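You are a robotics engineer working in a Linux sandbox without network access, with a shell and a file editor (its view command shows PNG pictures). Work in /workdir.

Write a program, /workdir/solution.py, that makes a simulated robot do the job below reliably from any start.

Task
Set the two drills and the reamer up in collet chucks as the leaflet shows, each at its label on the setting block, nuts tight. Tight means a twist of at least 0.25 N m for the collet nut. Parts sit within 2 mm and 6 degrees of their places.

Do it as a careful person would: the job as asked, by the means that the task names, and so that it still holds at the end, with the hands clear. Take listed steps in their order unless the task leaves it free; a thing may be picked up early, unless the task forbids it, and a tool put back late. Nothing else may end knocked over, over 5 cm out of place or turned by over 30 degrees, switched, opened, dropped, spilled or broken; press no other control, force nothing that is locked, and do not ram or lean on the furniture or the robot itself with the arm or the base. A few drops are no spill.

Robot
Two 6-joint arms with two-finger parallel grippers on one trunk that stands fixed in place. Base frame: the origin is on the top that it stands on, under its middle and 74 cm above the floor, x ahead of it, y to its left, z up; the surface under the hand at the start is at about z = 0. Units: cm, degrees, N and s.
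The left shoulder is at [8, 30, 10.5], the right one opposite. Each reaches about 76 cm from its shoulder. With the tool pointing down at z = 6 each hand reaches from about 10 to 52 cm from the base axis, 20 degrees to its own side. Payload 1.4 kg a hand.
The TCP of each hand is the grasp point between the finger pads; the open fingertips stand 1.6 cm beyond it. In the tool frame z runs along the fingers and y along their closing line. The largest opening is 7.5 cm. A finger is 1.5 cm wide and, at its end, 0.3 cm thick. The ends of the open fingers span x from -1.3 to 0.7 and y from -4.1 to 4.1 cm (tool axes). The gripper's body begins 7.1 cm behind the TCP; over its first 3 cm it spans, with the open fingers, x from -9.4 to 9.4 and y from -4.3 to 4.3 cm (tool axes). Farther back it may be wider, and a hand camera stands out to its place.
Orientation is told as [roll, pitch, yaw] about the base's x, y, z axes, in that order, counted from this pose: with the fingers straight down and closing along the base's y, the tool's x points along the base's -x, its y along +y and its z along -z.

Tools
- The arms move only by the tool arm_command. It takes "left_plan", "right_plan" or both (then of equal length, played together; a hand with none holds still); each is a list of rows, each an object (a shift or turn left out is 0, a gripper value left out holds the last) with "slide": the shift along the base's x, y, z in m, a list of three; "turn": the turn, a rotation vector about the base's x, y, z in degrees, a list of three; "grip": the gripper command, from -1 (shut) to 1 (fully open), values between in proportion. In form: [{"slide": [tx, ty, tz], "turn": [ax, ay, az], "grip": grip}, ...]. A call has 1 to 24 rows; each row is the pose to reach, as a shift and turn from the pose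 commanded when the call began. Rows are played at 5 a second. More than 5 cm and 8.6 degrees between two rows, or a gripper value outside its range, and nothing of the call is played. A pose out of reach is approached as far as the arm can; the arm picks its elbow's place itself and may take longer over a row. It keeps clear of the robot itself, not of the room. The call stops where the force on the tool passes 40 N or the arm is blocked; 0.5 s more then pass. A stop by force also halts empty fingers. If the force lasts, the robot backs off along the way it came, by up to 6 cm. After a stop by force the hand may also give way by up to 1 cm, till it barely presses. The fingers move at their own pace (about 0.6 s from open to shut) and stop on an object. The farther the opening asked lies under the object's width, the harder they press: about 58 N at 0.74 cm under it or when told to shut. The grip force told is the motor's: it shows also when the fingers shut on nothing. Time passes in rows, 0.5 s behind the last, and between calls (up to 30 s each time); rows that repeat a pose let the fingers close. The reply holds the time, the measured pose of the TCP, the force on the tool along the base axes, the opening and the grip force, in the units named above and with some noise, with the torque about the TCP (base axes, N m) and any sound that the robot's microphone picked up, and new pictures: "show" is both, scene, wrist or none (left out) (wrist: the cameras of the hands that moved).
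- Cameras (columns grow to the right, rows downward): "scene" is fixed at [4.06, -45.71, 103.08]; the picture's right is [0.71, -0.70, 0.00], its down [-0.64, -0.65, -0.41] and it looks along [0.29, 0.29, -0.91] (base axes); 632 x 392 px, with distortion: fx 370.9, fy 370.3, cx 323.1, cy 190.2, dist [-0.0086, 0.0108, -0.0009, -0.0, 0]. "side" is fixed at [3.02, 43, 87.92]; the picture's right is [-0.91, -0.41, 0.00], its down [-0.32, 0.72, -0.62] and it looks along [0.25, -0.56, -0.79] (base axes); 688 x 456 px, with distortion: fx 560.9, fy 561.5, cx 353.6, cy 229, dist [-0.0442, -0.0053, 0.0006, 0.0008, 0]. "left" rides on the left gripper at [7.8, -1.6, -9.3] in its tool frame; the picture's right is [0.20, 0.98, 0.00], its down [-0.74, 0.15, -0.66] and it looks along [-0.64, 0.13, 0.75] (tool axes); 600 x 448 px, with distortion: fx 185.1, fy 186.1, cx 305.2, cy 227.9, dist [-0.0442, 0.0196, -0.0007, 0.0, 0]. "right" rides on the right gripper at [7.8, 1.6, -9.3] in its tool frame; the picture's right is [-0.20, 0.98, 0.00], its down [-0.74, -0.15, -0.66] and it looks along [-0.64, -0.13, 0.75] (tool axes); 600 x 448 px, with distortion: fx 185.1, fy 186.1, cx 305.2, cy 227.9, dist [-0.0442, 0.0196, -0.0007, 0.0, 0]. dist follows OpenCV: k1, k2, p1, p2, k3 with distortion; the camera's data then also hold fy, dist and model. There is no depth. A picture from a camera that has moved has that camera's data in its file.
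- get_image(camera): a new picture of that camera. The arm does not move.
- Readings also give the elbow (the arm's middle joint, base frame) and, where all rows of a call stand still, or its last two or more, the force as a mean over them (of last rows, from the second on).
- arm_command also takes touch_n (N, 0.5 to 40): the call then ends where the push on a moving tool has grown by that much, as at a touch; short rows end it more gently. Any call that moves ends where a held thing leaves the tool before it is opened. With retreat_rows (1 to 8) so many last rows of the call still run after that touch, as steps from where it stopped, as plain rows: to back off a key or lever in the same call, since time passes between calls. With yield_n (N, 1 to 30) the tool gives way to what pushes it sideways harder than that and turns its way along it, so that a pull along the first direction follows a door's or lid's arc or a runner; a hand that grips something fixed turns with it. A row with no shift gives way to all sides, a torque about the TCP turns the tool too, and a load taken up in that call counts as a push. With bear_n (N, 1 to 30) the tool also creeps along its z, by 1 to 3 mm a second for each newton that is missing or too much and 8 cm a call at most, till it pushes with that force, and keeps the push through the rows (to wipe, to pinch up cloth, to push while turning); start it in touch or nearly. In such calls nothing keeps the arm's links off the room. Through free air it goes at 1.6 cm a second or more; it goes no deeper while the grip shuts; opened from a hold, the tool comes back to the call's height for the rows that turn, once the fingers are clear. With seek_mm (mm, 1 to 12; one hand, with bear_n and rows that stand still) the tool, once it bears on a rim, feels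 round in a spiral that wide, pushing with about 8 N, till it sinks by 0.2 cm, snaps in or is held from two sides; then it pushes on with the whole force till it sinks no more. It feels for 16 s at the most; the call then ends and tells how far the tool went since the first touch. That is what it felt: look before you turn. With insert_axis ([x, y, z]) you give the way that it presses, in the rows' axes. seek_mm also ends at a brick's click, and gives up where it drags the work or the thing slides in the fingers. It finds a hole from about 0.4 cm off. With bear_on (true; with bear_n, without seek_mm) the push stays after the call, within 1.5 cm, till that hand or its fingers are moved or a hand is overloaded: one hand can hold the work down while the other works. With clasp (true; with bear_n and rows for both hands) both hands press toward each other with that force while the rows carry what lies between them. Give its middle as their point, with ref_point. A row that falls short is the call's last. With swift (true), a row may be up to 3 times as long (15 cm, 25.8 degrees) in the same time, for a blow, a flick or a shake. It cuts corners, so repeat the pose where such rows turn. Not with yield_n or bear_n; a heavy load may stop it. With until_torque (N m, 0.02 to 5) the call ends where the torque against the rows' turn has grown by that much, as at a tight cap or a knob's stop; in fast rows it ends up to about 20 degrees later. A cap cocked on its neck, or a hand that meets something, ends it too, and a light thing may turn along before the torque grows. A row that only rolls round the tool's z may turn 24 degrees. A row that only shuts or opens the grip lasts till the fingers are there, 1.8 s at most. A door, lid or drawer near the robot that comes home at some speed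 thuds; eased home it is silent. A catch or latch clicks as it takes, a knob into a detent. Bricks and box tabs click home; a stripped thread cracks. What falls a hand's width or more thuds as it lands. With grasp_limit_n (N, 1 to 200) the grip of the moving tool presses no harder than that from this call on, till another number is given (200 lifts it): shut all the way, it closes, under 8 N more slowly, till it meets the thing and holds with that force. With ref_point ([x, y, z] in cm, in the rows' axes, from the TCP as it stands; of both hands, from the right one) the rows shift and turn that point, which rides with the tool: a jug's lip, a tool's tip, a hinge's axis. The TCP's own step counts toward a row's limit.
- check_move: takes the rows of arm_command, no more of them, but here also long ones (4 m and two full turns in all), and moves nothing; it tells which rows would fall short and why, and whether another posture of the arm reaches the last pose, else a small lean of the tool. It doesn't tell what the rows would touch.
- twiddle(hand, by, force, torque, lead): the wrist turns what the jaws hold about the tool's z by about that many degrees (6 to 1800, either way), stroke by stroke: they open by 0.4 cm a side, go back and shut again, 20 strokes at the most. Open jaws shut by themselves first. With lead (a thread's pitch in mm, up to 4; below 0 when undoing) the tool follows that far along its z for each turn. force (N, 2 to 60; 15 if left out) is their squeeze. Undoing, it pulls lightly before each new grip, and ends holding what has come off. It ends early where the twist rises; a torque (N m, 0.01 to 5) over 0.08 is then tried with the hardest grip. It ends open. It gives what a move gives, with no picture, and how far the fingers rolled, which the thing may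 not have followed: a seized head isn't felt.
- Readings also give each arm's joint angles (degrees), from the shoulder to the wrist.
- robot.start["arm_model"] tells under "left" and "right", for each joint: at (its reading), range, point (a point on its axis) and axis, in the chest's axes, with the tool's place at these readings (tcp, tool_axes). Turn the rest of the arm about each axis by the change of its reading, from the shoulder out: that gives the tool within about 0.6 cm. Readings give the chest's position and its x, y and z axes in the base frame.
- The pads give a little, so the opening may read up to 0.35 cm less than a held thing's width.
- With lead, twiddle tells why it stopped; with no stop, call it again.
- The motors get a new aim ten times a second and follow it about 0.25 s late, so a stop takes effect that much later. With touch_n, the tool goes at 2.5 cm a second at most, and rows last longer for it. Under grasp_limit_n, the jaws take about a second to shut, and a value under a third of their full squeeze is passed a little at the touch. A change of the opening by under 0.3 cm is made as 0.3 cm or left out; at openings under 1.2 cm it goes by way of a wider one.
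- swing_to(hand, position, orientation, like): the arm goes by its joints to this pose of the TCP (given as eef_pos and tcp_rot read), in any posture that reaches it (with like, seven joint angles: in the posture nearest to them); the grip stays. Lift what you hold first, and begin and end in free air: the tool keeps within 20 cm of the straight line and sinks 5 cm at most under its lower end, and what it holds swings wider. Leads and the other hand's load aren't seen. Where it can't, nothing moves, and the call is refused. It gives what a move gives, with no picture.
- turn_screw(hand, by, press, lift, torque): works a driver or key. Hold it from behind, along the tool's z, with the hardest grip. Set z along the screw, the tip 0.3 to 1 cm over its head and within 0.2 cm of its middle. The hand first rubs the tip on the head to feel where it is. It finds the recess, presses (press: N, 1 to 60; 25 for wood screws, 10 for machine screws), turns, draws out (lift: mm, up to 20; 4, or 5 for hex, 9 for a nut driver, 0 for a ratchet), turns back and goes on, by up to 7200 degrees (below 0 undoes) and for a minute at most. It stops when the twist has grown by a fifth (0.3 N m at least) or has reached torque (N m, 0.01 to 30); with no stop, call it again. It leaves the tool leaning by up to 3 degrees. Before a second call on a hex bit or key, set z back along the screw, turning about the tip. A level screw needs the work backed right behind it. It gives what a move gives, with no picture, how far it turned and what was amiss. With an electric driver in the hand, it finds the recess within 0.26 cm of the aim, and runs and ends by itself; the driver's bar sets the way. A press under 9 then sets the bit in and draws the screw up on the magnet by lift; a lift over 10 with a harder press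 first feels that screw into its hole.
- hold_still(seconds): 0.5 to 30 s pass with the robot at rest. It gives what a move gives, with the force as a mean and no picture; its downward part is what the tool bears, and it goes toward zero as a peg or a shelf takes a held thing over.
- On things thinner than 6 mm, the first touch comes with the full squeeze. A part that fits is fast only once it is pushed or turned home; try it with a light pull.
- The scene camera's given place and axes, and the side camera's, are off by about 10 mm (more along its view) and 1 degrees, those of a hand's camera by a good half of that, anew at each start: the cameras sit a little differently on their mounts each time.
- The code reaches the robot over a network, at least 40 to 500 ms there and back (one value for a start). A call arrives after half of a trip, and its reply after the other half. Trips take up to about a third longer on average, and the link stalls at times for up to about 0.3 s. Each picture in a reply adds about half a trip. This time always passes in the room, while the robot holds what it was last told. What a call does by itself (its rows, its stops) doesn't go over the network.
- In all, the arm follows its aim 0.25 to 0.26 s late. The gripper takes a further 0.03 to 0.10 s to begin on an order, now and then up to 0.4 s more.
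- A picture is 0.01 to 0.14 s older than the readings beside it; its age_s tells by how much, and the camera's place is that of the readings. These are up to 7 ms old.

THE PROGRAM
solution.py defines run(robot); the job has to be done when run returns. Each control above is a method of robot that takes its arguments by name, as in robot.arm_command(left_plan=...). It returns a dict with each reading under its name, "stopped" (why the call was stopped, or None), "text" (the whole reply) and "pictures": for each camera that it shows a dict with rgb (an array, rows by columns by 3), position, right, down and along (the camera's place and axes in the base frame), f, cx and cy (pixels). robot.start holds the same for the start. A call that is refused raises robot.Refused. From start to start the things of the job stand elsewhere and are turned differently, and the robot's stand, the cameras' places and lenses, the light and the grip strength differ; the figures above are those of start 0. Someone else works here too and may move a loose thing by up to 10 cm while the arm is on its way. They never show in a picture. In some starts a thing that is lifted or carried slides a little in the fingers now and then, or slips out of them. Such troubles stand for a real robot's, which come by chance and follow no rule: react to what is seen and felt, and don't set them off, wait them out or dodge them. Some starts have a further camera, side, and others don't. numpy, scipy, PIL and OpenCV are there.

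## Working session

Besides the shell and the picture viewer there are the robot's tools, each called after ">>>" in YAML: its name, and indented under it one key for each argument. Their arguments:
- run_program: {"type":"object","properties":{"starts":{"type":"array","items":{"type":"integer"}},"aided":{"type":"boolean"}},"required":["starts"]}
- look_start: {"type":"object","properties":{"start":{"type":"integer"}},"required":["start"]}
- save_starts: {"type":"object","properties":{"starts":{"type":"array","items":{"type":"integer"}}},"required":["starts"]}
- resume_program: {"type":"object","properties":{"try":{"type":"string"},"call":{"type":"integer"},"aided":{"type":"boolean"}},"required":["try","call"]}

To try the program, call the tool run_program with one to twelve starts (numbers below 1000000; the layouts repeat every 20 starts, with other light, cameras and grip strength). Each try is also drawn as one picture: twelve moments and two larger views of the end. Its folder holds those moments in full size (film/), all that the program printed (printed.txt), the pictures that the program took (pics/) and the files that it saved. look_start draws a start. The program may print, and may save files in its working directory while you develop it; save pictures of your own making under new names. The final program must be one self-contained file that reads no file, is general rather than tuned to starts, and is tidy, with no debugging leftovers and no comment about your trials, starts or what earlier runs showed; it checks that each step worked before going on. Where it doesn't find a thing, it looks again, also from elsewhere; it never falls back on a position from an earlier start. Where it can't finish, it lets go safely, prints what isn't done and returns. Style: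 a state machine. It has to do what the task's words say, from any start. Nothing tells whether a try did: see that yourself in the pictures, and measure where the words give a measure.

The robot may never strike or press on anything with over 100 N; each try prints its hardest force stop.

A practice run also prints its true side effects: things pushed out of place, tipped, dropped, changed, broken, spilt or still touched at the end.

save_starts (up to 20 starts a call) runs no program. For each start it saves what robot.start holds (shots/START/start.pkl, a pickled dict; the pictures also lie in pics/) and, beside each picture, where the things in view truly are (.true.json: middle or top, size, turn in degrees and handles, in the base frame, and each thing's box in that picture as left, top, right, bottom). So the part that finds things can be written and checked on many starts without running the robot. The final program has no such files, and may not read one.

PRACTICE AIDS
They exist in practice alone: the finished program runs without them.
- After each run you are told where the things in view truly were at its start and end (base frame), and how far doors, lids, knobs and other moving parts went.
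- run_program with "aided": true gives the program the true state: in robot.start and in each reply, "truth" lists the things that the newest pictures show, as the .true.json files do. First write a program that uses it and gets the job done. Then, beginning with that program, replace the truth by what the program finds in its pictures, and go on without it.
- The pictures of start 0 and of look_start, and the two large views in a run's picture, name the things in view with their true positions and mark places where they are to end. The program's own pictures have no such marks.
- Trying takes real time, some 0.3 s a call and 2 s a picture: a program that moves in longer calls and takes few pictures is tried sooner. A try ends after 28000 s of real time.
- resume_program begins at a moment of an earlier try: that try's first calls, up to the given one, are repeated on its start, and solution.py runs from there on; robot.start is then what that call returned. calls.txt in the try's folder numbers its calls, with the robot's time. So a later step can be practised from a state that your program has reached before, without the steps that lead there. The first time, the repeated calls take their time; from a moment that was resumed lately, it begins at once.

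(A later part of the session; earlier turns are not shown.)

```bash
cd /workdir; ls; ls src dev; wc -l src/*
```

```text
__pycache__
dev
pics
runs
shots
solution.py
src
start0
v
dev:
__pycache__
a1.py
a2.py
a3.py
a4.py
b1.py
ba.py
bf.py
brief.sh
build.sh
c1.py
c2.py
d1.py
d2.py
d3.py
d4.py
d5.py
d6.py
drops.py
e1.py
e10.py
e11.py
e12.py
e2.py
e3.py
e4.py
e5.py
e6.py
e7.py
e8.py
e9.py
f1.py
f2.py
f3.py
f4.py
g1.pkl
g1.py
harness.py
held.py
job.py
kin.py
lean.py
lean2.py
lib.py
loads.py
m1.py
mos.py
mv.py
nf.py
nv.py
own.py
p0.py
p1.py
p2.py
p3.py
p4.py
p5.py
p5.sh
p6.py
q1.py
q2.py
q3.py
q4.py
q5.py
q6.py
q7.py
q8.py
q9.py
r1.py
r2.py
r3.py
r4.py
rec.py
replay.py
rp.py
s1.py
s2.py
s3.py
s4.py
s5.py
s6.py
s7.py
s8.py
s9.py
slides.py
sp.py
strip.py
strips.pkl
sub.py
sum.sh
t1.py
t2.pkl
t2.py
t3.pkl
t3.py
t4.py
t5.py
t6.pkl
t6.py
t7.py
tr.py
v1.py
v2.py
v3.py
v4.py
v5.py
v6.py
vis0.py
worlds.pkl
x.py

src:
10_geometry.py
20_shapes.py
30_vision.py
40_belief.py
45_search.py
50_cell.py
60_paths.py
70_chart.py
75_scout.py
80_plans.py
90_job.py
   246 src/10_geometry.py
   357 src/20_shapes.py
   213 src/30_vision.py
   154 src/40_belief.py
   210 src/45_search.py
   217 src/50_cell.py
   151 src/60_paths.py
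   212 src/70_chart.py
   250 src/75_scout.py
   409 src/80_plans.py
   466 src/90_job.py
  2885 total
```

```bash
cd /workdir; cat src/90_job.py
```

```text
# ---------------------------------------------------------------- the job, as a state machine

class State(Enum):
    SURVEY = auto()      # look over the bench
    SEARCH = auto()      # find things in the pictures, or take one more
    INSPECT = auto()     # look closely where a part seems to be
    CHOOSE = auto()      # pick the next step of the leaflet
    PUSH = auto()        # shift a part that cannot be taken where it lies
    APPROACH = auto()    # go to a part and see that it is still there
    GRASP = auto()       # shut the fingers on it
    LIFT = auto()        # raise it and see that it has come along
    CARRY = auto()       # bring it over its seat
    INSERT = auto()      # line it up and lower it
    RELEASE = auto()     # let it go and see that it sits
    TIGHTEN = auto()     # screw a nut on
    RECOVER = auto()     # get clear after a setback
    FINISH = auto()      # tell what is not done and clear the hands


LOOKOUTS = {'right': (-55, -5, 40), 'left': (10, -30, -65)}
MOST_LOOKS, MOST_SETBACKS = 18, 20
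GRIPPING, SLIDING, SLIPPING = (0.2, 0.08, 1), (0.12, 0.5, 2), (0.5, 1.0, 8)


class Job:
    """Each state is a method that does one step, checks it, and names the next state."""

    def __init__(self, robot):
        self.robot, self.cell = robot, Cell(robot)
        self.chart = Chart(self.cell)
        self.planner, self.scout = Planner(self.chart), Scout(self.chart)
        self.move = self.lead = self.watcher = None
        self.setbacks = self.setbacks_in_hand = 0
        self.state = State.SURVEY

    def run(self):
        while self.state:
            self.step()

    def step(self):
        """Whatever goes wrong in a step leads to recovering, so that the job never ends with a part in the air."""
        try:
            self.state = getattr(self, self.state.name.lower())()
        except Exception as trouble:
            print(f'{self.state.name.lower()}: {trouble}')
            self.setbacks += 1
            self.state = None if self.state is State.FINISH else State.RECOVER

    def make_way(self, arm):
        self.watcher = None
        park(arm.other)

    def miss(self, part):
        """Give up the belief about where a part is, and have it searched for near its last place."""
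        self.scout = Scout(self.chart, part.centre)
        self.chart.forget(part)

    def lose(self, part, why):
        self.miss(part)
        raise Setback(f'the {part.name} {why}')

    # ------------------------------------------------------------ looking for things

    def survey(self):
        cell = self.cell
        for arm in cell.arms:
            self.scout.add(cell.picture(arm.name))
        for arm in (cell.right, cell.left):
            for heading in LOOKOUTS[arm.name]:
                opening = 7.5 if heading == LOOKOUTS[arm.name][0] else 0
                travel(arm, facing_out(arm.side, heading, 24, 21, 12), opening, show='wrist')
                self.scout.add(cell.picture(arm.name))
            park(arm)
        self.scout.compare(cell.picture('scene'))
        return State.SEARCH

    def peer_at(self, point, distance, views):
        """Add a picture of a point to some others, taken from elsewhere."""
        vantage = self.planner.vantage(point, distance, [view.eye for view in views])
        if vantage:
            arm, tool = vantage
            self.planner.shunned.append(tool)
            self.make_way(arm)
            travel(arm, tool, 7.5, show='wrist')
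            views.append(self.cell.picture(arm.name))
            self.scout.add(views[-1])

    def search(self):
        scout, chart = self.scout, self.chart
        scout.find_fixtures()
        self.lead = scout.find_parts() if chart.block else None
        if self.lead is not None and len(scout.refuted) < MOST_LOOKS:
            return State.INSPECT
        if not chart.missing or scout.looks >= MOST_LOOKS:
            scout.conclude()
            return State.CHOOSE if chart.block else State.FINISH
        self.peer_at(scout.next_spot(), 16, [])
        return State.SEARCH

    def inspect(self):
        scout, place, views, margin = self.scout, self.lead, [], -1
        for _ in range(2):
            for _ in range(2):
                self.peer_at(place, 9, views)
            if views:
                margin, part, guess = scout.examine(place, views)
            if not -0.3 < margin < 0.2:
                break
            place = guess @ part.shape.centre
        if margin > -scout.lenience:
            scout.accept(part, guess, views)
        else:
            scout.refuted.append((self.lead, margin))
        return State.SEARCH

    # ------------------------------------------------------------ moving a part

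    def choose(self):
        chart = self.chart
        self.move, self.watcher, self.setbacks_in_hand = None, None, 0
        if chart.slack_nuts:
            return State.TIGHTEN
        level = min(len(chart.stack(station)) for station in range(3))
        if level == len(STEPS):
            return State.FINISH
        kinds = [kind for kind in dict.fromkeys(STEPS[level]) if chart.seats(kind)]
        for kind in sorted(kinds, key=lambda kind: chart.seats(kind)[0].place[1]):
            self.move = self.planner.transfer(kind)
            if self.move:
                return State.APPROACH
        cramped = [part for part in chart.loose if part.kind in kinds]
        self.move = next(filter(None, (self.planner.push(part) for part in cramped if not part.carrier)), None)
        if self.move:
            return State.PUSH
        self.scout = Scout(chart)
        self.setbacks += 3
        if cramped:
            self.lose(cramped[0], 'cannot be taken as it seems to lie')
        raise Setback(f'no {kinds[0].name} has been found')

    def see_part(self):
        move = self.move
        if not self.chart.recognise(self.chart.look(move.arm), move.part, min(0.04 * self.setbacks, 0.16)):
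            self.lose(move.part, 'is not where it was')

    def approach(self):
        move = self.move
        self.make_way(move.arm)
        travel(move.arm, backed(move.taking(), STAND_OFF), move.hold.opening + 0.3, show='wrist')
        self.see_part()
        self.setbacks += 0.5 * move.outdated
        return State.CHOOSE if move.outdated and self.setbacks < MOST_SETBACKS else State.GRASP

    def close_in(self):
        arm, goal = self.move.arm, self.move.taking()
        for _ in range(3):
            arm.glide(goal, 0.6, touch_n=10)
            if arm.pose.gap(goal)[0] < 0.25:
                break
        if arm.pose.gap(goal)[0] > 0.45:
            raise Setback(f'the hand does not get to the {self.move.part.name}')

    def push(self):
        move, planned = self.move, self.move.taking()
        self.make_way(move.arm)
        travel(move.arm, backed(planned, STAND_OFF), 0, show='wrist')
        self.see_part()
        if planned.gap(move.taking())[0] > 1:
            raise Setback(f'the {move.part.name} lies otherwise than it seemed')
        self.close_in()
        move.arm.glide(move.taking().shifted(move.shift), 0.5, touch_n=8)
        self.lose(move.part, 'had to be pushed to where it can be taken')

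    def grasp(self):
        move = self.move
        arm, part, hold = move.arm, move.part, move.hold
        arm.glide(backed(move.taking(), 2.5), opening=hold.opening, show='wrist')
        self.see_part()
        if angle(move.planned.axis, part.pose.axis) > 15:
            raise Setback(f'the {part.name} lies otherwise than it seemed')
        self.close_in()
        arm.grip(0)
        if not hold.fits(arm.width):
            self.lose(part, 'is not between the fingers')
        held = arm.pose.inverse @ part.pose
        part.put(held.shifted(-Y * (held @ (Z * hold.height))[1]), np.zeros(6), arm.linkage)
        arm.held, part.hold = part, hold
        self.cell.kalman.loosen(part.slot, self.slide(*GRIPPING))
        return State.LIFT

    def lift(self):
        arm, part = self.move.arm, self.move.part
        taken, stood = arm.pose, part.pose
        height = self.planner.lift_for(part.kind, stood)
        retreat(arm, Z, height, 8, show='wrist')
        views, in_hole = self.see_seat(), part.shape in TOOLS and height > TOOL_HOLE_DEPTH
        if in_hole and self.setbacks < 4 and not drawn(views[0], part, stood @ (Z * TOOL_HOLE_DEPTH)):
            arm.glide(taken, 0.5, touch_n=6)
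            arm.held = None
            self.chart.admit(part, stood)
            raise Setback(f'the {part.name} has slid through the fingers and stayed in its hole')
        self.see_load(views)
        if Room(arm, alone=True).load_gap(part.shape, part.pose) < 0.6:
            retreat(arm, Z, 0, 4)
        return State.CARRY

    def slide(self, level, down, tilt):
        """How the part may have moved between the pads: by so many cm level and down, and so many degrees."""
        part = self.move.part
        R = part.placement.R
        spread = doubt(part.shape, R, 0, (0.6, tilt + 4 * self.move.droops, 0.6), 3, Z * part.hold.height)
        spread[:3, :3] = R.T @ np.diag((1, 0.2, 1)) @ self.move.arm.pose.R.T * (level, level, down)
        return spread

    def see_seat(self):
        """Pictures from the hand at work and from the one that looks on."""
        views = [self.chart.look(arm) for arm in (self.move.arm, self.watcher) if arm]
        for view, below in itertools.product(views, self.chart.stack(self.move.seat.station)):
            if norm(below.centre - view.eye) < 32:
                self.cell.measure(view, below, 0.45)
        return views

    def follow(self, views, least):
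        """Whether all the pictures show the part where it is believed to be in the fingers."""
        return all([self.cell.measure(view, self.move.part, least) for view in views])

    def see_load(self, views):
        """Measure how the part has moved in the fingers; of a thin tool only a view from the side tells that."""
        part, droops = self.move.part, self.move.droops
        thin = part.shape in TOOLS
        pivots = [Pose().turned(about(part.placement.R[1], degrees), Z * part.hold.height)
                  for degrees in (range(-30, 31, 10) if droops else (0,))]
        trials = ((SLIDING, 0.5), (SLIPPING, 0.45), (SLIDING, 0.3))[self.setbacks_in_hand > 0:]

        def seen(view):
            spins = part.spins if view is views[0] and self.state is not State.INSERT else [Pose()]
            steps = [pivot @ spin for pivot in pivots for spin in spins]
            return any(self.cell.track(view, part, self.slide(*way), least, steps) for way, least in trials)

        self.follow(views[:thin], 0.4)
        found = not views[thin:]
        for view in views[thin:]:
            found = (self.follow([view], 0.5) if found and part.shape in COLLETS else seen(view)) or found
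        if not found:
            raise Setback(f'the {part.name} cannot be made out between the fingers')

    def watch(self):
        """Have the idle hand look on from the side."""
        move = self.move
        tool = move.seat.carrier and not self.watcher and self.planner.outpost(move)
        if tool:
            with suppress(Setback):
                travel(move.arm.other, tool, 7.5)
                self.watcher = move.arm.other
                self.cell.kalman.loosen(move.part.slot, self.slide(*SLIDING))

    def carry(self):
        giving_up = self.setbacks_in_hand > 1 + (self.move.seat.carrier is not None)
        move = self.planner.destination(self.move, giving_up)
        if not move:
            raise Setback(f'the {self.move.part.name} cannot be set down as it is held')
        self.move = move
        self.make_way(move.arm)
        travel(move.arm, move.placing(move.seat.entry + 1.5), show='wrist')
        if move.part.shape in TOOLS or move.planned.axis[2] < 0.9:
            self.watch()
        self.see_load(self.see_seat())
        shifted = move.arm.pose.gap(move.placing(move.seat.entry + 1.5))[1] > 10
        self.setbacks_in_hand += 0.5 * shifted
        return State.CARRY if shifted and not giving_up else State.INSERT

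    def lowest(self):
        """How far above its seat the part has to be let go, for the fingers to stay clear."""
        move = self.move
        room = Room(move.arm)
        return next((lift for lift in np.arange(0, move.seat.entry, 0.1)
                     if room.hand_gap(move.placing(lift), move.arm.width + 0.2) > 0.25), move.seat.entry - 1)

    def line_up(self):
        """Hover just above the seat until the pictures show the part in line with it."""
        move = self.move
        for lift in (0.8, 0.4, 0.3, 0.3, 0.3):
            if move.arm.pose.gap(move.placing(0))[1] > 20:
                raise Setback(f'the {move.part.name} has turned in the fingers')
            move.arm.glide(move.placing(move.seat.entry + lift), 0.6, show='wrist')
            views = self.see_seat()
            if not self.follow(views, 0.5):
                self.see_load(views)
            if lift < 0.5 and move.seat.misfit(move.part)[0] < 0.1:
                break
        if move.above > move.seat.entry + 2:
            raise Setback(f'the {move.part.name} cannot be brought to its seat')

    def depth(self):
        """By a new look: how far the part has gone into its seat; nothing if it is beside it."""
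        move = self.move
        self.follow(self.see_seat(), 0.45)
        aside, above, _ = move.seat.misfit(move.part)
        return move.seat.entry - above if aside < 0.65 else 0.0

    def deep_enough(self, depth):
        """Whether the part may be let go; all but a nut slide home from part of the way."""
        return depth > (self.move.seat.entry - self.lowest() - 0.35 if self.move.part.shape is NUT else 1.6)

    def lower(self):
        """Lower the part, with a halt where it should have entered; whether it is down."""
        move = self.move
        entry, lowest = move.seat.entry, self.lowest()
        lifts = [*np.arange(entry + 0.1, entry - 0.8, -0.2), *np.arange(entry - 1.1, lowest, -0.45)]
        lifts = [lift for lift in lifts if lift > lowest] + [lowest if lowest else -0.3]
        depth = entry - move.above
        for halt in (entry - 0.8, -1, -1, -1)[not self.watcher:]:
            goals = [move.placing(lift) for lift in lifts if halt < lift < move.above] or [move.arm.pose]
            move.arm.play(move.arm.postures(goals + goals[-1:]), touch_n=7, show='wrist')
            before, depth = depth, self.depth()
            if depth > entry - lowest - 0.35:
                return True
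            if depth < max(before, 0) + 0.25:
                break
        return self.deep_enough(depth)

    def seek(self, millimetres):
        """Feel round for the hole; whether the part went in."""
        move, arm = self.move, self.move.arm
        axis = arm.reading.R @ arm.pose.R.T @ -move.seat.pose().axis
        arm.play([arm.linkage.q] * 2, bear_n=6, seek_mm=millimetres, insert_axis=axis.tolist(), show='wrist')
        arm.aim = arm.reading
        return self.deep_enough(self.depth())

    def back_out(self):
        """Lift the part straight up until it is free, and see how the push has moved it in the fingers."""
        move = self.move
        lift = np.clip(move.seat.entry + 1 - move.above, 1, 9)
        retreat(move.arm, Z, lift, lift, show='wrist')
        self.watch()
        self.see_load(self.see_seat())

    def insert(self):
        move = self.move
        if not move.seat.carrier:
            move.arm.glide(move.placing(-0.4), 0.4, touch_n=6)
            return State.RELEASE
        for millimetres in (0, 0, 4, 0):
            self.line_up()
            if self.lower() or millimetres and self.seek(millimetres):
                return State.RELEASE
            self.back_out()
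        raise Setback(f'the {move.part.name} does not go in')

    def see_seated(self):
        """Whether the hand that has let the part go sees it near its seat, and then the one that looks on."""
        arm, part = self.move.arm, self.move.part
        leeway = doubt(part.shape, part.placement.R, (0.15, 0.15, 0.5), 3)
        spins = part.spins[:None if self.move.seat.station is None else 1]
        fits = [self.cell.track(self.chart.look(arm), part, leeway, 0.35, spins)]
        if self.watcher:
            with suppress(Setback):
                park(arm)
            fits.append(self.cell.track(self.chart.look(self.watcher), part, leeway, 0.35, spins))
        return all(fits) and (part.shape not in TOOLS or np.mean([fit.support for fit in fits]) > STANDING_TOOL)

    def release(self):
        move, chart = self.move, self.chart
        arm, part, seat = move.arm, move.part, move.seat
        arm.held = None
        if seat.carrier:
            chart.settle(part, seat)
            part.station = None
        else:
            chart.admit(part, seat.settled @ Pose(R=about(Z, move.spin)))
        arm.grip(move.hold.opening)
        withdraw(arm, 3.5, show='wrist')
        if not seat.carrier:
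            self.see_part()
        elif not (self.see_seated() and chart.seated(part)):
            self.lose(part, 'does not sit in its place')
        if part.station is None:
            self.setbacks += 1
            self.planner.shunned.append(arm.pose)
        else:
            self.setbacks, self.planner.shunned, chart.overviews = 0, [], chart.overviews[-1:]
        return State.CHOOSE if self.setbacks <= MOST_SETBACKS else State.FINISH

    # ------------------------------------------------------------ tightening

    def tighten(self):
        nut = self.chart.slack_nuts[0]
        stroke = self.planner.stroke(nut)
        if not stroke:
            raise Setback('neither arm can turn the nut')
        arm, ready = stroke.arm, backed(stroke.tool(stroke.middle), STROKE_STAND_OFF)
        self.make_way(arm)
        self.planner.shunned.append(ready)
        travel(arm, ready, STROKE_OPENING + 0.6, show='wrist')
        self.cell.measure(self.chart.look(arm), nut.carrier, 0.4)
        arm.glide(stroke.tool(stroke.middle), 1.0, opening=STROKE_OPENING)
        stroke.screw_on()
        if nut.turned < FULL_TURN / 2:
            stroke.screw_off()
            stroke.screw_on()
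        arm.grip(STROKE_OPENING + 0.6)
        withdraw(arm, 3.5, show='wrist')
        if not nut.tight:
            nut.station, nut.turned = None, 0.0
            raise Setback('the nut does not take the thread')
        return State.CHOOSE

    # ------------------------------------------------------------ when something goes wrong

    def recover(self):
        move, cell = self.move, self.cell
        if self.setbacks > MOST_SETBACKS + 4:
            return State.FINISH
        if move and move.arm.held and move.hold.fits(move.arm.width):
            return self.recover_in_hand()
        self.move = None
        if move and move.arm.held:
            self.miss(move.part)
            move.arm.held = None
        elif move:
            self.planner.shunned.append(move.taking())
        if move and move.part in self.chart.missing:
            cell.take(self.robot.hold_still(seconds=2))
            self.scout.add(cell.picture(move.arm.name))
        for arm in cell.arms:
            if arm.pose.p[2] < 14 or Room(arm, alone=True).gap(arm.linkage.q, arm.width) < 1:
                arm.grip(min(arm.width + 1.2, 7.5))
                withdraw(arm, 5)
        if self.setbacks > MOST_SETBACKS:
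            return State.FINISH
        if not self.chart.missing:
            return State.CHOOSE
        for arm in cell.arms:
            park(arm)
        self.scout.compare(cell.picture('scene'))
        return State.SEARCH

    def recover_in_hand(self):
        """Lift the part clear, to try another way to a seat or to put it down."""
        move = self.move
        self.setbacks_in_hand += 1
        self.planner.shunned.append(move.placing(0))
        if self.setbacks_in_hand < 5:
            tight = Room(move.arm, alone=True).gap(move.arm.linkage.q, move.arm.width) < 0.5
            lift = np.clip(move.seat.entry + 1 - move.above, 2.5, 9 if tight else 2.5)
            retreat(move.arm, Z, lift, lift)
        return State.CARRY

    def finish(self):
        for station, colour in enumerate(('red', 'blue', 'yellow')):
            stack = self.chart.stack(station)
            undone = [f'no {step[station].name} is set in' for step in STEPS[len(stack):]]
            if undone or not stack[-1].tight:
                print(f'Not done at the {colour} label:', ', '.join(undone) or 'the nut is not tight')
        for arm in self.cell.arms:
            with suppress(Setback, self.robot.Refused):
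                if arm.held:
                    arm.held, height = None, (arm.held.pose @ arm.held.shape.corners)[:, 2].min()
                    arm.glide(arm.pose.shifted(-Z * height), 0.5, touch_n=6)
                    arm.grip(min(arm.width + 2, 7.5))
                    withdraw(arm, 5)
                park(arm)


def run(robot):
    Job(robot).run()
```

```bash
cd /workdir; cat dev/build.sh; cat dev/job.py; cat dev/rec.py; awk 'length>120{print FILENAME": "FNR}' src/*.py; grep -n "def drawn" -A32 src/45_search.py
```

```text
#!/bin/bash
# build.sh job.py ['python line' ...] -> solution.py with recorder ; build.sh final -> clean
cd /workdir
if [ "$1" = final ]; then cat src/*.py > solution.py; else cat src/*.py dev/rec.py dev/$1 > solution.py; shift; for l in "$@"; do echo "$l" >> solution.py; done; fi
python3 -m py_compile solution.py
RESUME=None; LIMIT=None
def _wrap(cls,name,after):
    f=getattr(cls,name)
    def g(self,*a,**k):
        out=f(self,*a,**k); after(self,out,*a,**k); return out
    setattr(cls,name,g)
def _fit(f): return 'sup %.2f len %d off %.1f'%(f.support,f.length,norm(f.offset)) if f else 'NOFIT'
_wrap(Cell,'track',lambda s,o,view,thing,*a,**k: note('  track',view.camera.name[0],desc(thing),_fit(o)))
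def _load(s,o,*a,**k): note('  load',np.round(s.move.seat.misfit(s.move.part),2),o if o is not None else '','F',s.move.arm.force,'w',s.move.arm.width)
for _n in ('line_up','depth'): _wrap(Job,_n,_load)
_wrap(Job,'seek',lambda s,o,mm: note('!seek',mm,o))
_wrap(Job,'back_out',lambda s,o: note('!back',desc(s.move.part)))
_wrap(Job,'watch',lambda s,o: note('  watch',s.watcher and s.watcher.camera.pose.p-s.move.seat.place))
_wrap(Job,'tighten',lambda s,o: note('  turned',[(round(p.turned),p.tight) for p in s.chart.parts[9:]]))
_wrap(Scout,'compare',lambda s,o,v: note('  hints',s.hints))
_wrap(Scout,'accept',lambda s,o,part,*a: note('  accept',desc(part),part.right_way))
_wrap(Chart,'resemblance',lambda s,o,view,part: note('  resemblance',part.name,o))
_wrap(Scout,'examine',lambda s,o,place,views: note('  examine',place,len(views),o[0],*((o[1].name,o[2]@o[1].shape.centre,'tilt %.0f'%angle(o[2].axis,Z)) if o[1] else ())))
_wrap(Job,'peer_at',lambda s,o,point,d,views: note('  peer',point,'from',views and views[-1].eye))
_wrap(Planner,'destination',lambda s,o,m,g: o and o.seat is not m.seat and note('!other seat',o.seat.station,bool(o.seat.carrier)))
def _moved(s,o,*a,**k):
    if k.get('touch_n') or k.get('until_torque') and o['stopped'] or k.get('bear_n'): st(s,'  play')
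_wrap(Arm,'play',_moved)
_wrap(Arm,'grip',lambda s,o,*a,**k: st(s,'  grip'))
_print=print
def print(*a,**k):
    if 'file' not in k: note('!!',*a)
    _print(*a,**k)
_Exc=Exception
def _guard(name):
    f=getattr(Job,name)
    def g(s):
        try: return f(s)
        except Setback: raise
        except _Exc:
            traceback.print_exc(file=_out); note('!!CRASH'); raise
    setattr(Job,name,g)
for _s in State: _guard(_s.name.lower())
def main(r):
    if r.start['time']>1:
        job=restore(r,*RESUME); job.robot=job.cell.robot=r; job.cell.take(r.start)
    else: job=Job(r)
    while job.state:
        checkpoint(job); s=job.state; t=time.process_time()
        note('==',s.name,'t=%.0f'%last()['time'],'cpu=%.0f'%t)
        job.step()
        if s.name in('SURVEY','SEARCH') and job.state is not State.SEARCH:
            for th in job.cell.things[1:]: note('   ',desc(th))
        if s is State.CHOOSE and job.state is State.APPROACH:
            m=job.move; note('   plan',m.arm.name,desc(m.part),'->',m.seat.station,'pitch %.0f'%np.degrees(np.arctan2(-m.grasp.R[2,0],-m.grasp.R[2,2])),'tilt %.0f'%angle(m.taking().axis,-Z))
        save_log()
        if LIMIT and LIMIT(job): break
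    import resource; note('END t=%.0f cpu=%.0f rss=%d'%(last()['time'],time.process_time(),resource.getrusage(0).ru_maxrss/1000))
DROP=0; SEED=0; _J=[None]; _rng=[None]; _dropped=[]
_play=Arm.play
def _dropping(s,postures,opening=None,*a,**k):
    job=_J[0]
    if DROP and s.held and job.state is State.CARRY and len(postures)>4 and _dropped.count(s.held)<1 and _rng[0].random()<DROP:
        n=int(_rng[0].integers(1,len(postures))); held,s.held=s.held,None; _dropped.append(held)
        _play(s,postures[:n]); note('!drop',held.name,held.centre,n,len(postures))
        _play(s,postures[n:]+postures[-1:]*2,s.width+1.5,1.0); s.held=held
        return _play(s,postures[-1:]*3,0,*a,**k)
    return _play(s,postures,opening,*a,**k)
Arm.play=_dropping
_step=Job.step
def _stepping(s):
    if _J[0] is None: _rng[0]=np.random.default_rng(SEED+int(abs(last()['right_contact_force'][0]*1000+last()['left_eef_pos'][0]*100)))
    _J[0]=s; _step(s)
Job.step=_stepping
import pickle, traceback, os, glob, time
LOG=[]; BASE=[0]
_out=open('notes.txt','w')
np.set_printoptions(precision=2, suppress=True, linewidth=250)
def callno(): return len(LOG)-1+BASE[0]
def note(*a):
    print('[%d]'%callno(),*[round(float(x),2) if isinstance(x,(float,np.floating)) else x for x in a],file=_out,flush=True)
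def _strip(o):
    o=dict(o)
    if o.get('pictures'): o['pictures']={c:{k:v for k,v in p.items() if k!='rgb'} for c,p in o['pictures'].items()}
    return o
class Rec:
    def __init__(self, robot):
        self._r = robot; LOG.append(('start', {}, _strip(robot.start))); self.start = robot.start; self.Refused = robot.Refused
    def __getattr__(self, name):
        f = getattr(self._r, name)
        def call(**kw):
            try: out = f(**kw)
            except self.Refused as e:
                LOG.append((name,kw,{'refused':str(e)})); note('REFUSED',e); raise
            LOG.append((name, kw, _strip(out)))
            if out.get('stopped'): note('   stopped:',out['stopped'][:90])
            if 'heard' in out.get('text',''): note('   ',[l for l in out['text'].split('\n') if 'heard' in l])
            return out
        return call
def _consts():
    c={}
    for n,v in list(globals().items()):
        if n.isupper() and isinstance(v,(Shape,Kind)): c[n]=v
        if n.isupper() and isinstance(v,list) and v and isinstance(v[0],(Shape,Kind)): c.update({n+str(i):x for i,x in enumerate(v)})
    for n,v in list(c.items()):
        for i,h in enumerate(getattr(v,'holds',())): c[n+'.hold%d'%i]=h
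    c.update({n:v for n,v in globals().items() if isinstance(v,type) and v.__module__==Pose.__module__})
    c.update({'State.'+s.name:s for s in State})
    return c
def checkpoint(obj):
    ids={id(v):n for n,v in _consts().items()}
    class P(pickle.Pickler):
        def persistent_id(s,o):
            if isinstance(o,Rec): return 'robot'
            return ids.get(id(o))
    os.makedirs('ck',exist_ok=True)
    with open('ck/%d.pkl'%callno(),'wb') as f: P(f).dump(obj)
_vinit=View.__init__; _LOGS={}; _SRC=[None]
def _vnew(s,camera,picture,posture):
    _vinit(s,camera,picture,posture); s._at=(None,callno(),camera.name,View.BENCH/(View.BENCH if camera.bench is None else camera.bench))
def _vload(s,name):
    if name not in('image','blurs') or '_at' not in vars(s): raise AttributeError(name)
    run,call,cam,scale=s._at
    if run not in _LOGS:
        import sys; sys.path.insert(0,'/workdir/dev'); import mos; _LOGS[run]=mos.load(run)
    s.image=(_LOGS[run][call][2]['pictures'][cam]['rgb']*scale).astype(np.float32); s.blurs={0:s.image}
    return vars(s)[name]
def _vset(s,state):
    vars(s).update(state); s._at=(s._at[0] or _SRC[0],*s._at[1:])
View.__init__=_vnew; View.__getattr__=_vload; View.__setstate__=_vset
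View.__getstate__=lambda s:{k:v for k,v in vars(s).items() if k not in('image','blurs')}
def restore(r,run,call):
    _SRC[0]=run
    c=_consts(); c['robot']=r; c['view']=None; BASE[0]=call
    class U(pickle.Unpickler):
        def persistent_load(s,n): return c[n]
    job=U(open(glob.glob('/workdir/runs/%s/ck/%d.pkl'%(run,call))[0],'rb')).load()
    for p in job.chart.parts: vars(p).setdefault('right_way',vars(p).get('flutes',0.0))
    if not hasattr(job.chart,'overviews'): job.chart.overviews=[]
    vars(job.scout).setdefault('change',None)
    return job
def save_log():
    pickle.dump([('skip',{},{})]*BASE[0]+LOG, open('log.pkl', 'wb'))
def last(): return [o for n,k,o in LOG[-4:] if 'time' in o and 'right_width' in o][-1]
def st(arm,tag=''):
    o=last(); note(tag,'p',arm.pose.p,'w',arm.width,'F',arm.force,'T',arm.torque)
def truth(name,near):
    T=next((o['truth'] for n,k,o in LOG[::-1] if o.get('truth')),[])
    ts=[t for t in T if t['name']==name]
    if ts:
        t=min(ts,key=lambda t:norm(near-t['centre'])); return 'true-est %s yaw %s tilt %s'%(np.array(t['centre'])-near,t['yaw'],t['tilt'])
    return ''
def desc(part):
    return '%s %s yaw %.1f tilt %.1f %s'%(part.name,part.centre,bearing(part.pose.R[:,0]),angle(part.pose.axis,Z),truth('collet '+part.name if part.name in('chuck','nut') else part.name,part.centre))
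def run(robot):
    r = Rec(robot)
    try: main(r)
    except Exception: traceback.print_exc(); traceback.print_exc(file=_out)
    finally: save_log(); _out.close()
152:def drawn(view, tool, mouth):
153-    """Whether a lifted tool is out of its hole: its colour ends before the hole's mouth."""
154-    colours = np.log(view.values(view.image, np.linspace(tool.pose @ Z, mouth, 30)) + 80)
155-    return np.linalg.norm(colours - colours[0], axis=1).max() > 0.27
156-
157-
158-def patches(sights, places, radius, tint):
159-    """From -1 to 1: how well a level ring at each of the places shows one tint."""
160-    sums = np.zeros((len(places), 2))
161-    for sight in sights:
162-        near = sight.shows(places)
163-        if near.any():
164-            sums[near] += sight.read(places[near], ring(radius, 0, 8)[:, :3], np.full(8, tint)).mean(1)
165-    return (sums[:, 0] - 0.1) / (sums[:, 1] + 0.1)
166-
167-
168-def polish(sights, shape, pose, turn):
169-    """Climb to the best place and heading nearby."""
170-    for scale in (0.6, 0.3, 0.15):
171-        shifts, best = grid((-1, 1), (-1, 1), 1) * scale, (-2, pose)
172-        for degrees in (0, -turn * scale, turn * scale) if turn else (0,):
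173-            turned = pose.turned(about(Z, degrees), pose @ shape.centre)
174-            scores = likeness(sights, shape, turned.R, turned.p + shifts)
175-            if scores.max() > best[0]:
176-                best = scores.max(), turned.shifted(shifts[scores.argmax()])
177-        score, pose = best
178-    return score, pose
179-
180-
181-def search(sights, shape, places, count=1):
182-    """The likeliest poses of a shape resting at any of the places on the bench, with their scores."""
183-    found = []
184-    for rest in RESTS[shape]:
```

```bash
cd /workdir; dev/build.sh job.py "RESUME=('029_start205',235)" "LIMIT=lambda job: last()['time']>3000 or job.setbacks>=10"; ls runs/029_start205/ck | sort -n | tr '\n' ' '; sed -n '/^\[23[0-9]\]/,/^\[25[0-9]\]/p' runs/029_start205/notes.txt | cut -c1-170 | head -50
```

```text
0.pkl 9.pkl 13.pkl 14.pkl 15.pkl 19.pkl 20.pkl 23.pkl 25.pkl 28.pkl 32.pkl 33.pkl 36.pkl 38.pkl 42.pkl 46.pkl 47.pkl 48.pkl 50.pkl 52.pkl 56.pkl 62.pkl 72.pkl 76.pkl 79.pkl 80.pkl 84.pkl 85.pkl 90.pkl 92.pkl 93.pkl 97.pkl 98.pkl 104.pkl 107.pkl 110.pkl 114.pkl 115.pkl 119.pkl 121.pkl 123.pkl 125.pkl 130.pkl 136.pkl 138.pkl 139.pkl 143.pkl 148.pkl 156.pkl 160.pkl 163.pkl 167.pkl 168.pkl 173.pkl 175.pkl 176.pkl 180.pkl 181.pkl 184.pkl 186.pkl 187.pkl 191.pkl 196.pkl 204.pkl 208.pkl 211.pkl 215.pkl 220.pkl 228.pkl 232.pkl 235.pkl 239.pkl 240.pkl 241.pkl 246.pkl 251.pkl [230]   track r twist drill [ 26.59 -22.67  11.63] yaw -87.6 tilt 0.2 true-est [-0.69 -0.33  0.07] yaw -76.0 tilt 0 sup 0.63 len 92 off 1.1
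[232]   track l twist drill [ 26.53 -22.68  11.64] yaw -87.7 tilt 0.2 true-est [-0.63 -0.32  0.06] yaw -76.0 tilt 0 sup 0.70 len 89 off 0.9
[232] == CHOOSE t=584 cpu=107
[232]    plan right spot drill [ 35.54 -53.08   5.55] yaw 0.1 tilt 0.1 true-est [-0.74 -0.32  0.15] yaw -106.0 tilt 0 -> 0 pitch 15 tilt 15
[232] == APPROACH t=584 cpu=108
[235]   track r spot drill [ 35.39 -52.92   5.54] yaw 0.1 tilt 2.3 true-est [-0.59 -0.48  0.16] yaw -106.0 tilt 0 sup 0.77 len 106 off 1.3
[235]   resemblance spot drill 0.61
[235] == GRASP t=595 cpu=108
[236]   track r spot drill [ 35.39 -52.91   5.53] yaw 0.1 tilt 2.4 true-est [-0.59 -0.49  0.17] yaw -106.0 tilt 0 sup 0.80 len 133 off 0.9
[236]   resemblance spot drill 0.58
[237]   play p [ 35.33 -52.85   7.32] w 3.2 F [-0.24  0.14  0.26] T [ 0.01 -0.01 -0.02]
[238]   grip p [ 35.33 -52.85   7.31] w 1.08 F [0.47 0.02 0.29] T [ 0.02 -0.02  0.02]
[239] == CARRY t=602 cpu=108
[240] !! carry: the right arm was held up on its way
[240] == RECOVER t=606 cpu=108
[240] == CARRY t=606 cpu=108
[241] !! carry: the right arm was held up on its way
[241] == RECOVER t=609 cpu=108
[241] == CARRY t=609 cpu=108
[244]   watch [-18.75  16.04   9.61]
[246]   track l spot drill [ 27.02 -11.42  17.74] yaw 122.4 tilt 27.7 true-est [-0.72 -1.38 -2.24] yaw 14.0 tilt 27 sup 0.86 len 80 off 4.2
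[246] == CARRY t=617 cpu=109
[246] !other seat None False
[251]    stopped: stopped in row 20 (right hand): the force on the tool passed its limit at 50 N (the readin
```

>>> resume_program:
  try: "029_start205"
  call: 235
  aided: true

```text
start 205: the program ran to its end; ended at 1271 s after 218 calls; force stops 0; side effects: none; picture: runs/030_start205/film.png
truly, at the start (base frame, cm): collet chuck middle [51.2, 11.3, 4.5], turned 167.0 degrees; large collet middle [30.0, -46.4, 2.2], turned -108.0 degrees; spot drill middle [33.9, -54.2, 5.7], turned -108.0 degrees; collet chuck middle [21.6, 4.9, 2.1], turned 85.0 degrees; small collet middle [13.0, -56.4, 1.8], turned 90.0 degrees; twist drill middle [37.6, -42.4, 5.7], turned -108.0 degrees; collet chuck middle [41.1, -16.7, 4.5], turned 34.0 degrees; medium collet middle [16.4, -33.0, 1.8], turned -31.0 degrees; reamer middle [35.7, -48.3, 5.7], turned -108.0 degrees; collet nut middle [17.0, 20.4, 1.3], turned 30.0 degrees; collet nut middle [15.8, 9.3, 1.3], turned 161.0 degrees; collet nut middle [15.2, -0.6, 1.3], turned 55.0 degrees; drill stand middle [32.9, -47.4, 1.7], turned -108.0 degrees; safety goggles middle [59.0, 30.0, 3.7], turned -70.0 degrees; chuck stand middle [33.8, 9.5, 2.3], turned -94.0 degrees; leaflet middle [58.6, -30.3, 13.3], turned -83.0 degrees
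truly, at the end (base frame, cm): collet chuck middle [26.0, -23.0, 5.3], turned 88.0 degrees; large collet middle [26.0, -14.5, 9.2], turned -60.0 degrees; spot drill middle [26.0, -14.5, 11.7], turned -67.0 degrees; collet chuck middle [26.0, -14.5, 5.3], turned -92.0 degrees; twist drill middle [26.0, -23.0, 11.7], turned -77.0 degrees; collet chuck middle [26.0, -31.5, 5.3], turned 88.0 degrees; medium collet middle [26.0, -31.5, 9.2], turned 169.0 degrees; reamer middle [26.0, -31.5, 11.7], turned -86.0 degrees; collet nut middle [26.0, -23.0, 10.0], turned -47.0 degrees; collet nut middle [26.0, -31.5, 10.0], turned 60.0 degrees; collet nut middle [26.0, -14.5, 10.0], turned 175.0 degrees; drill stand middle [33.7, -46.5, 1.7], turned -107.0 degrees
lift: the spot drill has slid through the fingers and stayed in its hole
carry: the nut has slipped out of the fingers
grasp: the hand does not get to the nut
grasp: the hand does not get to the nut
```

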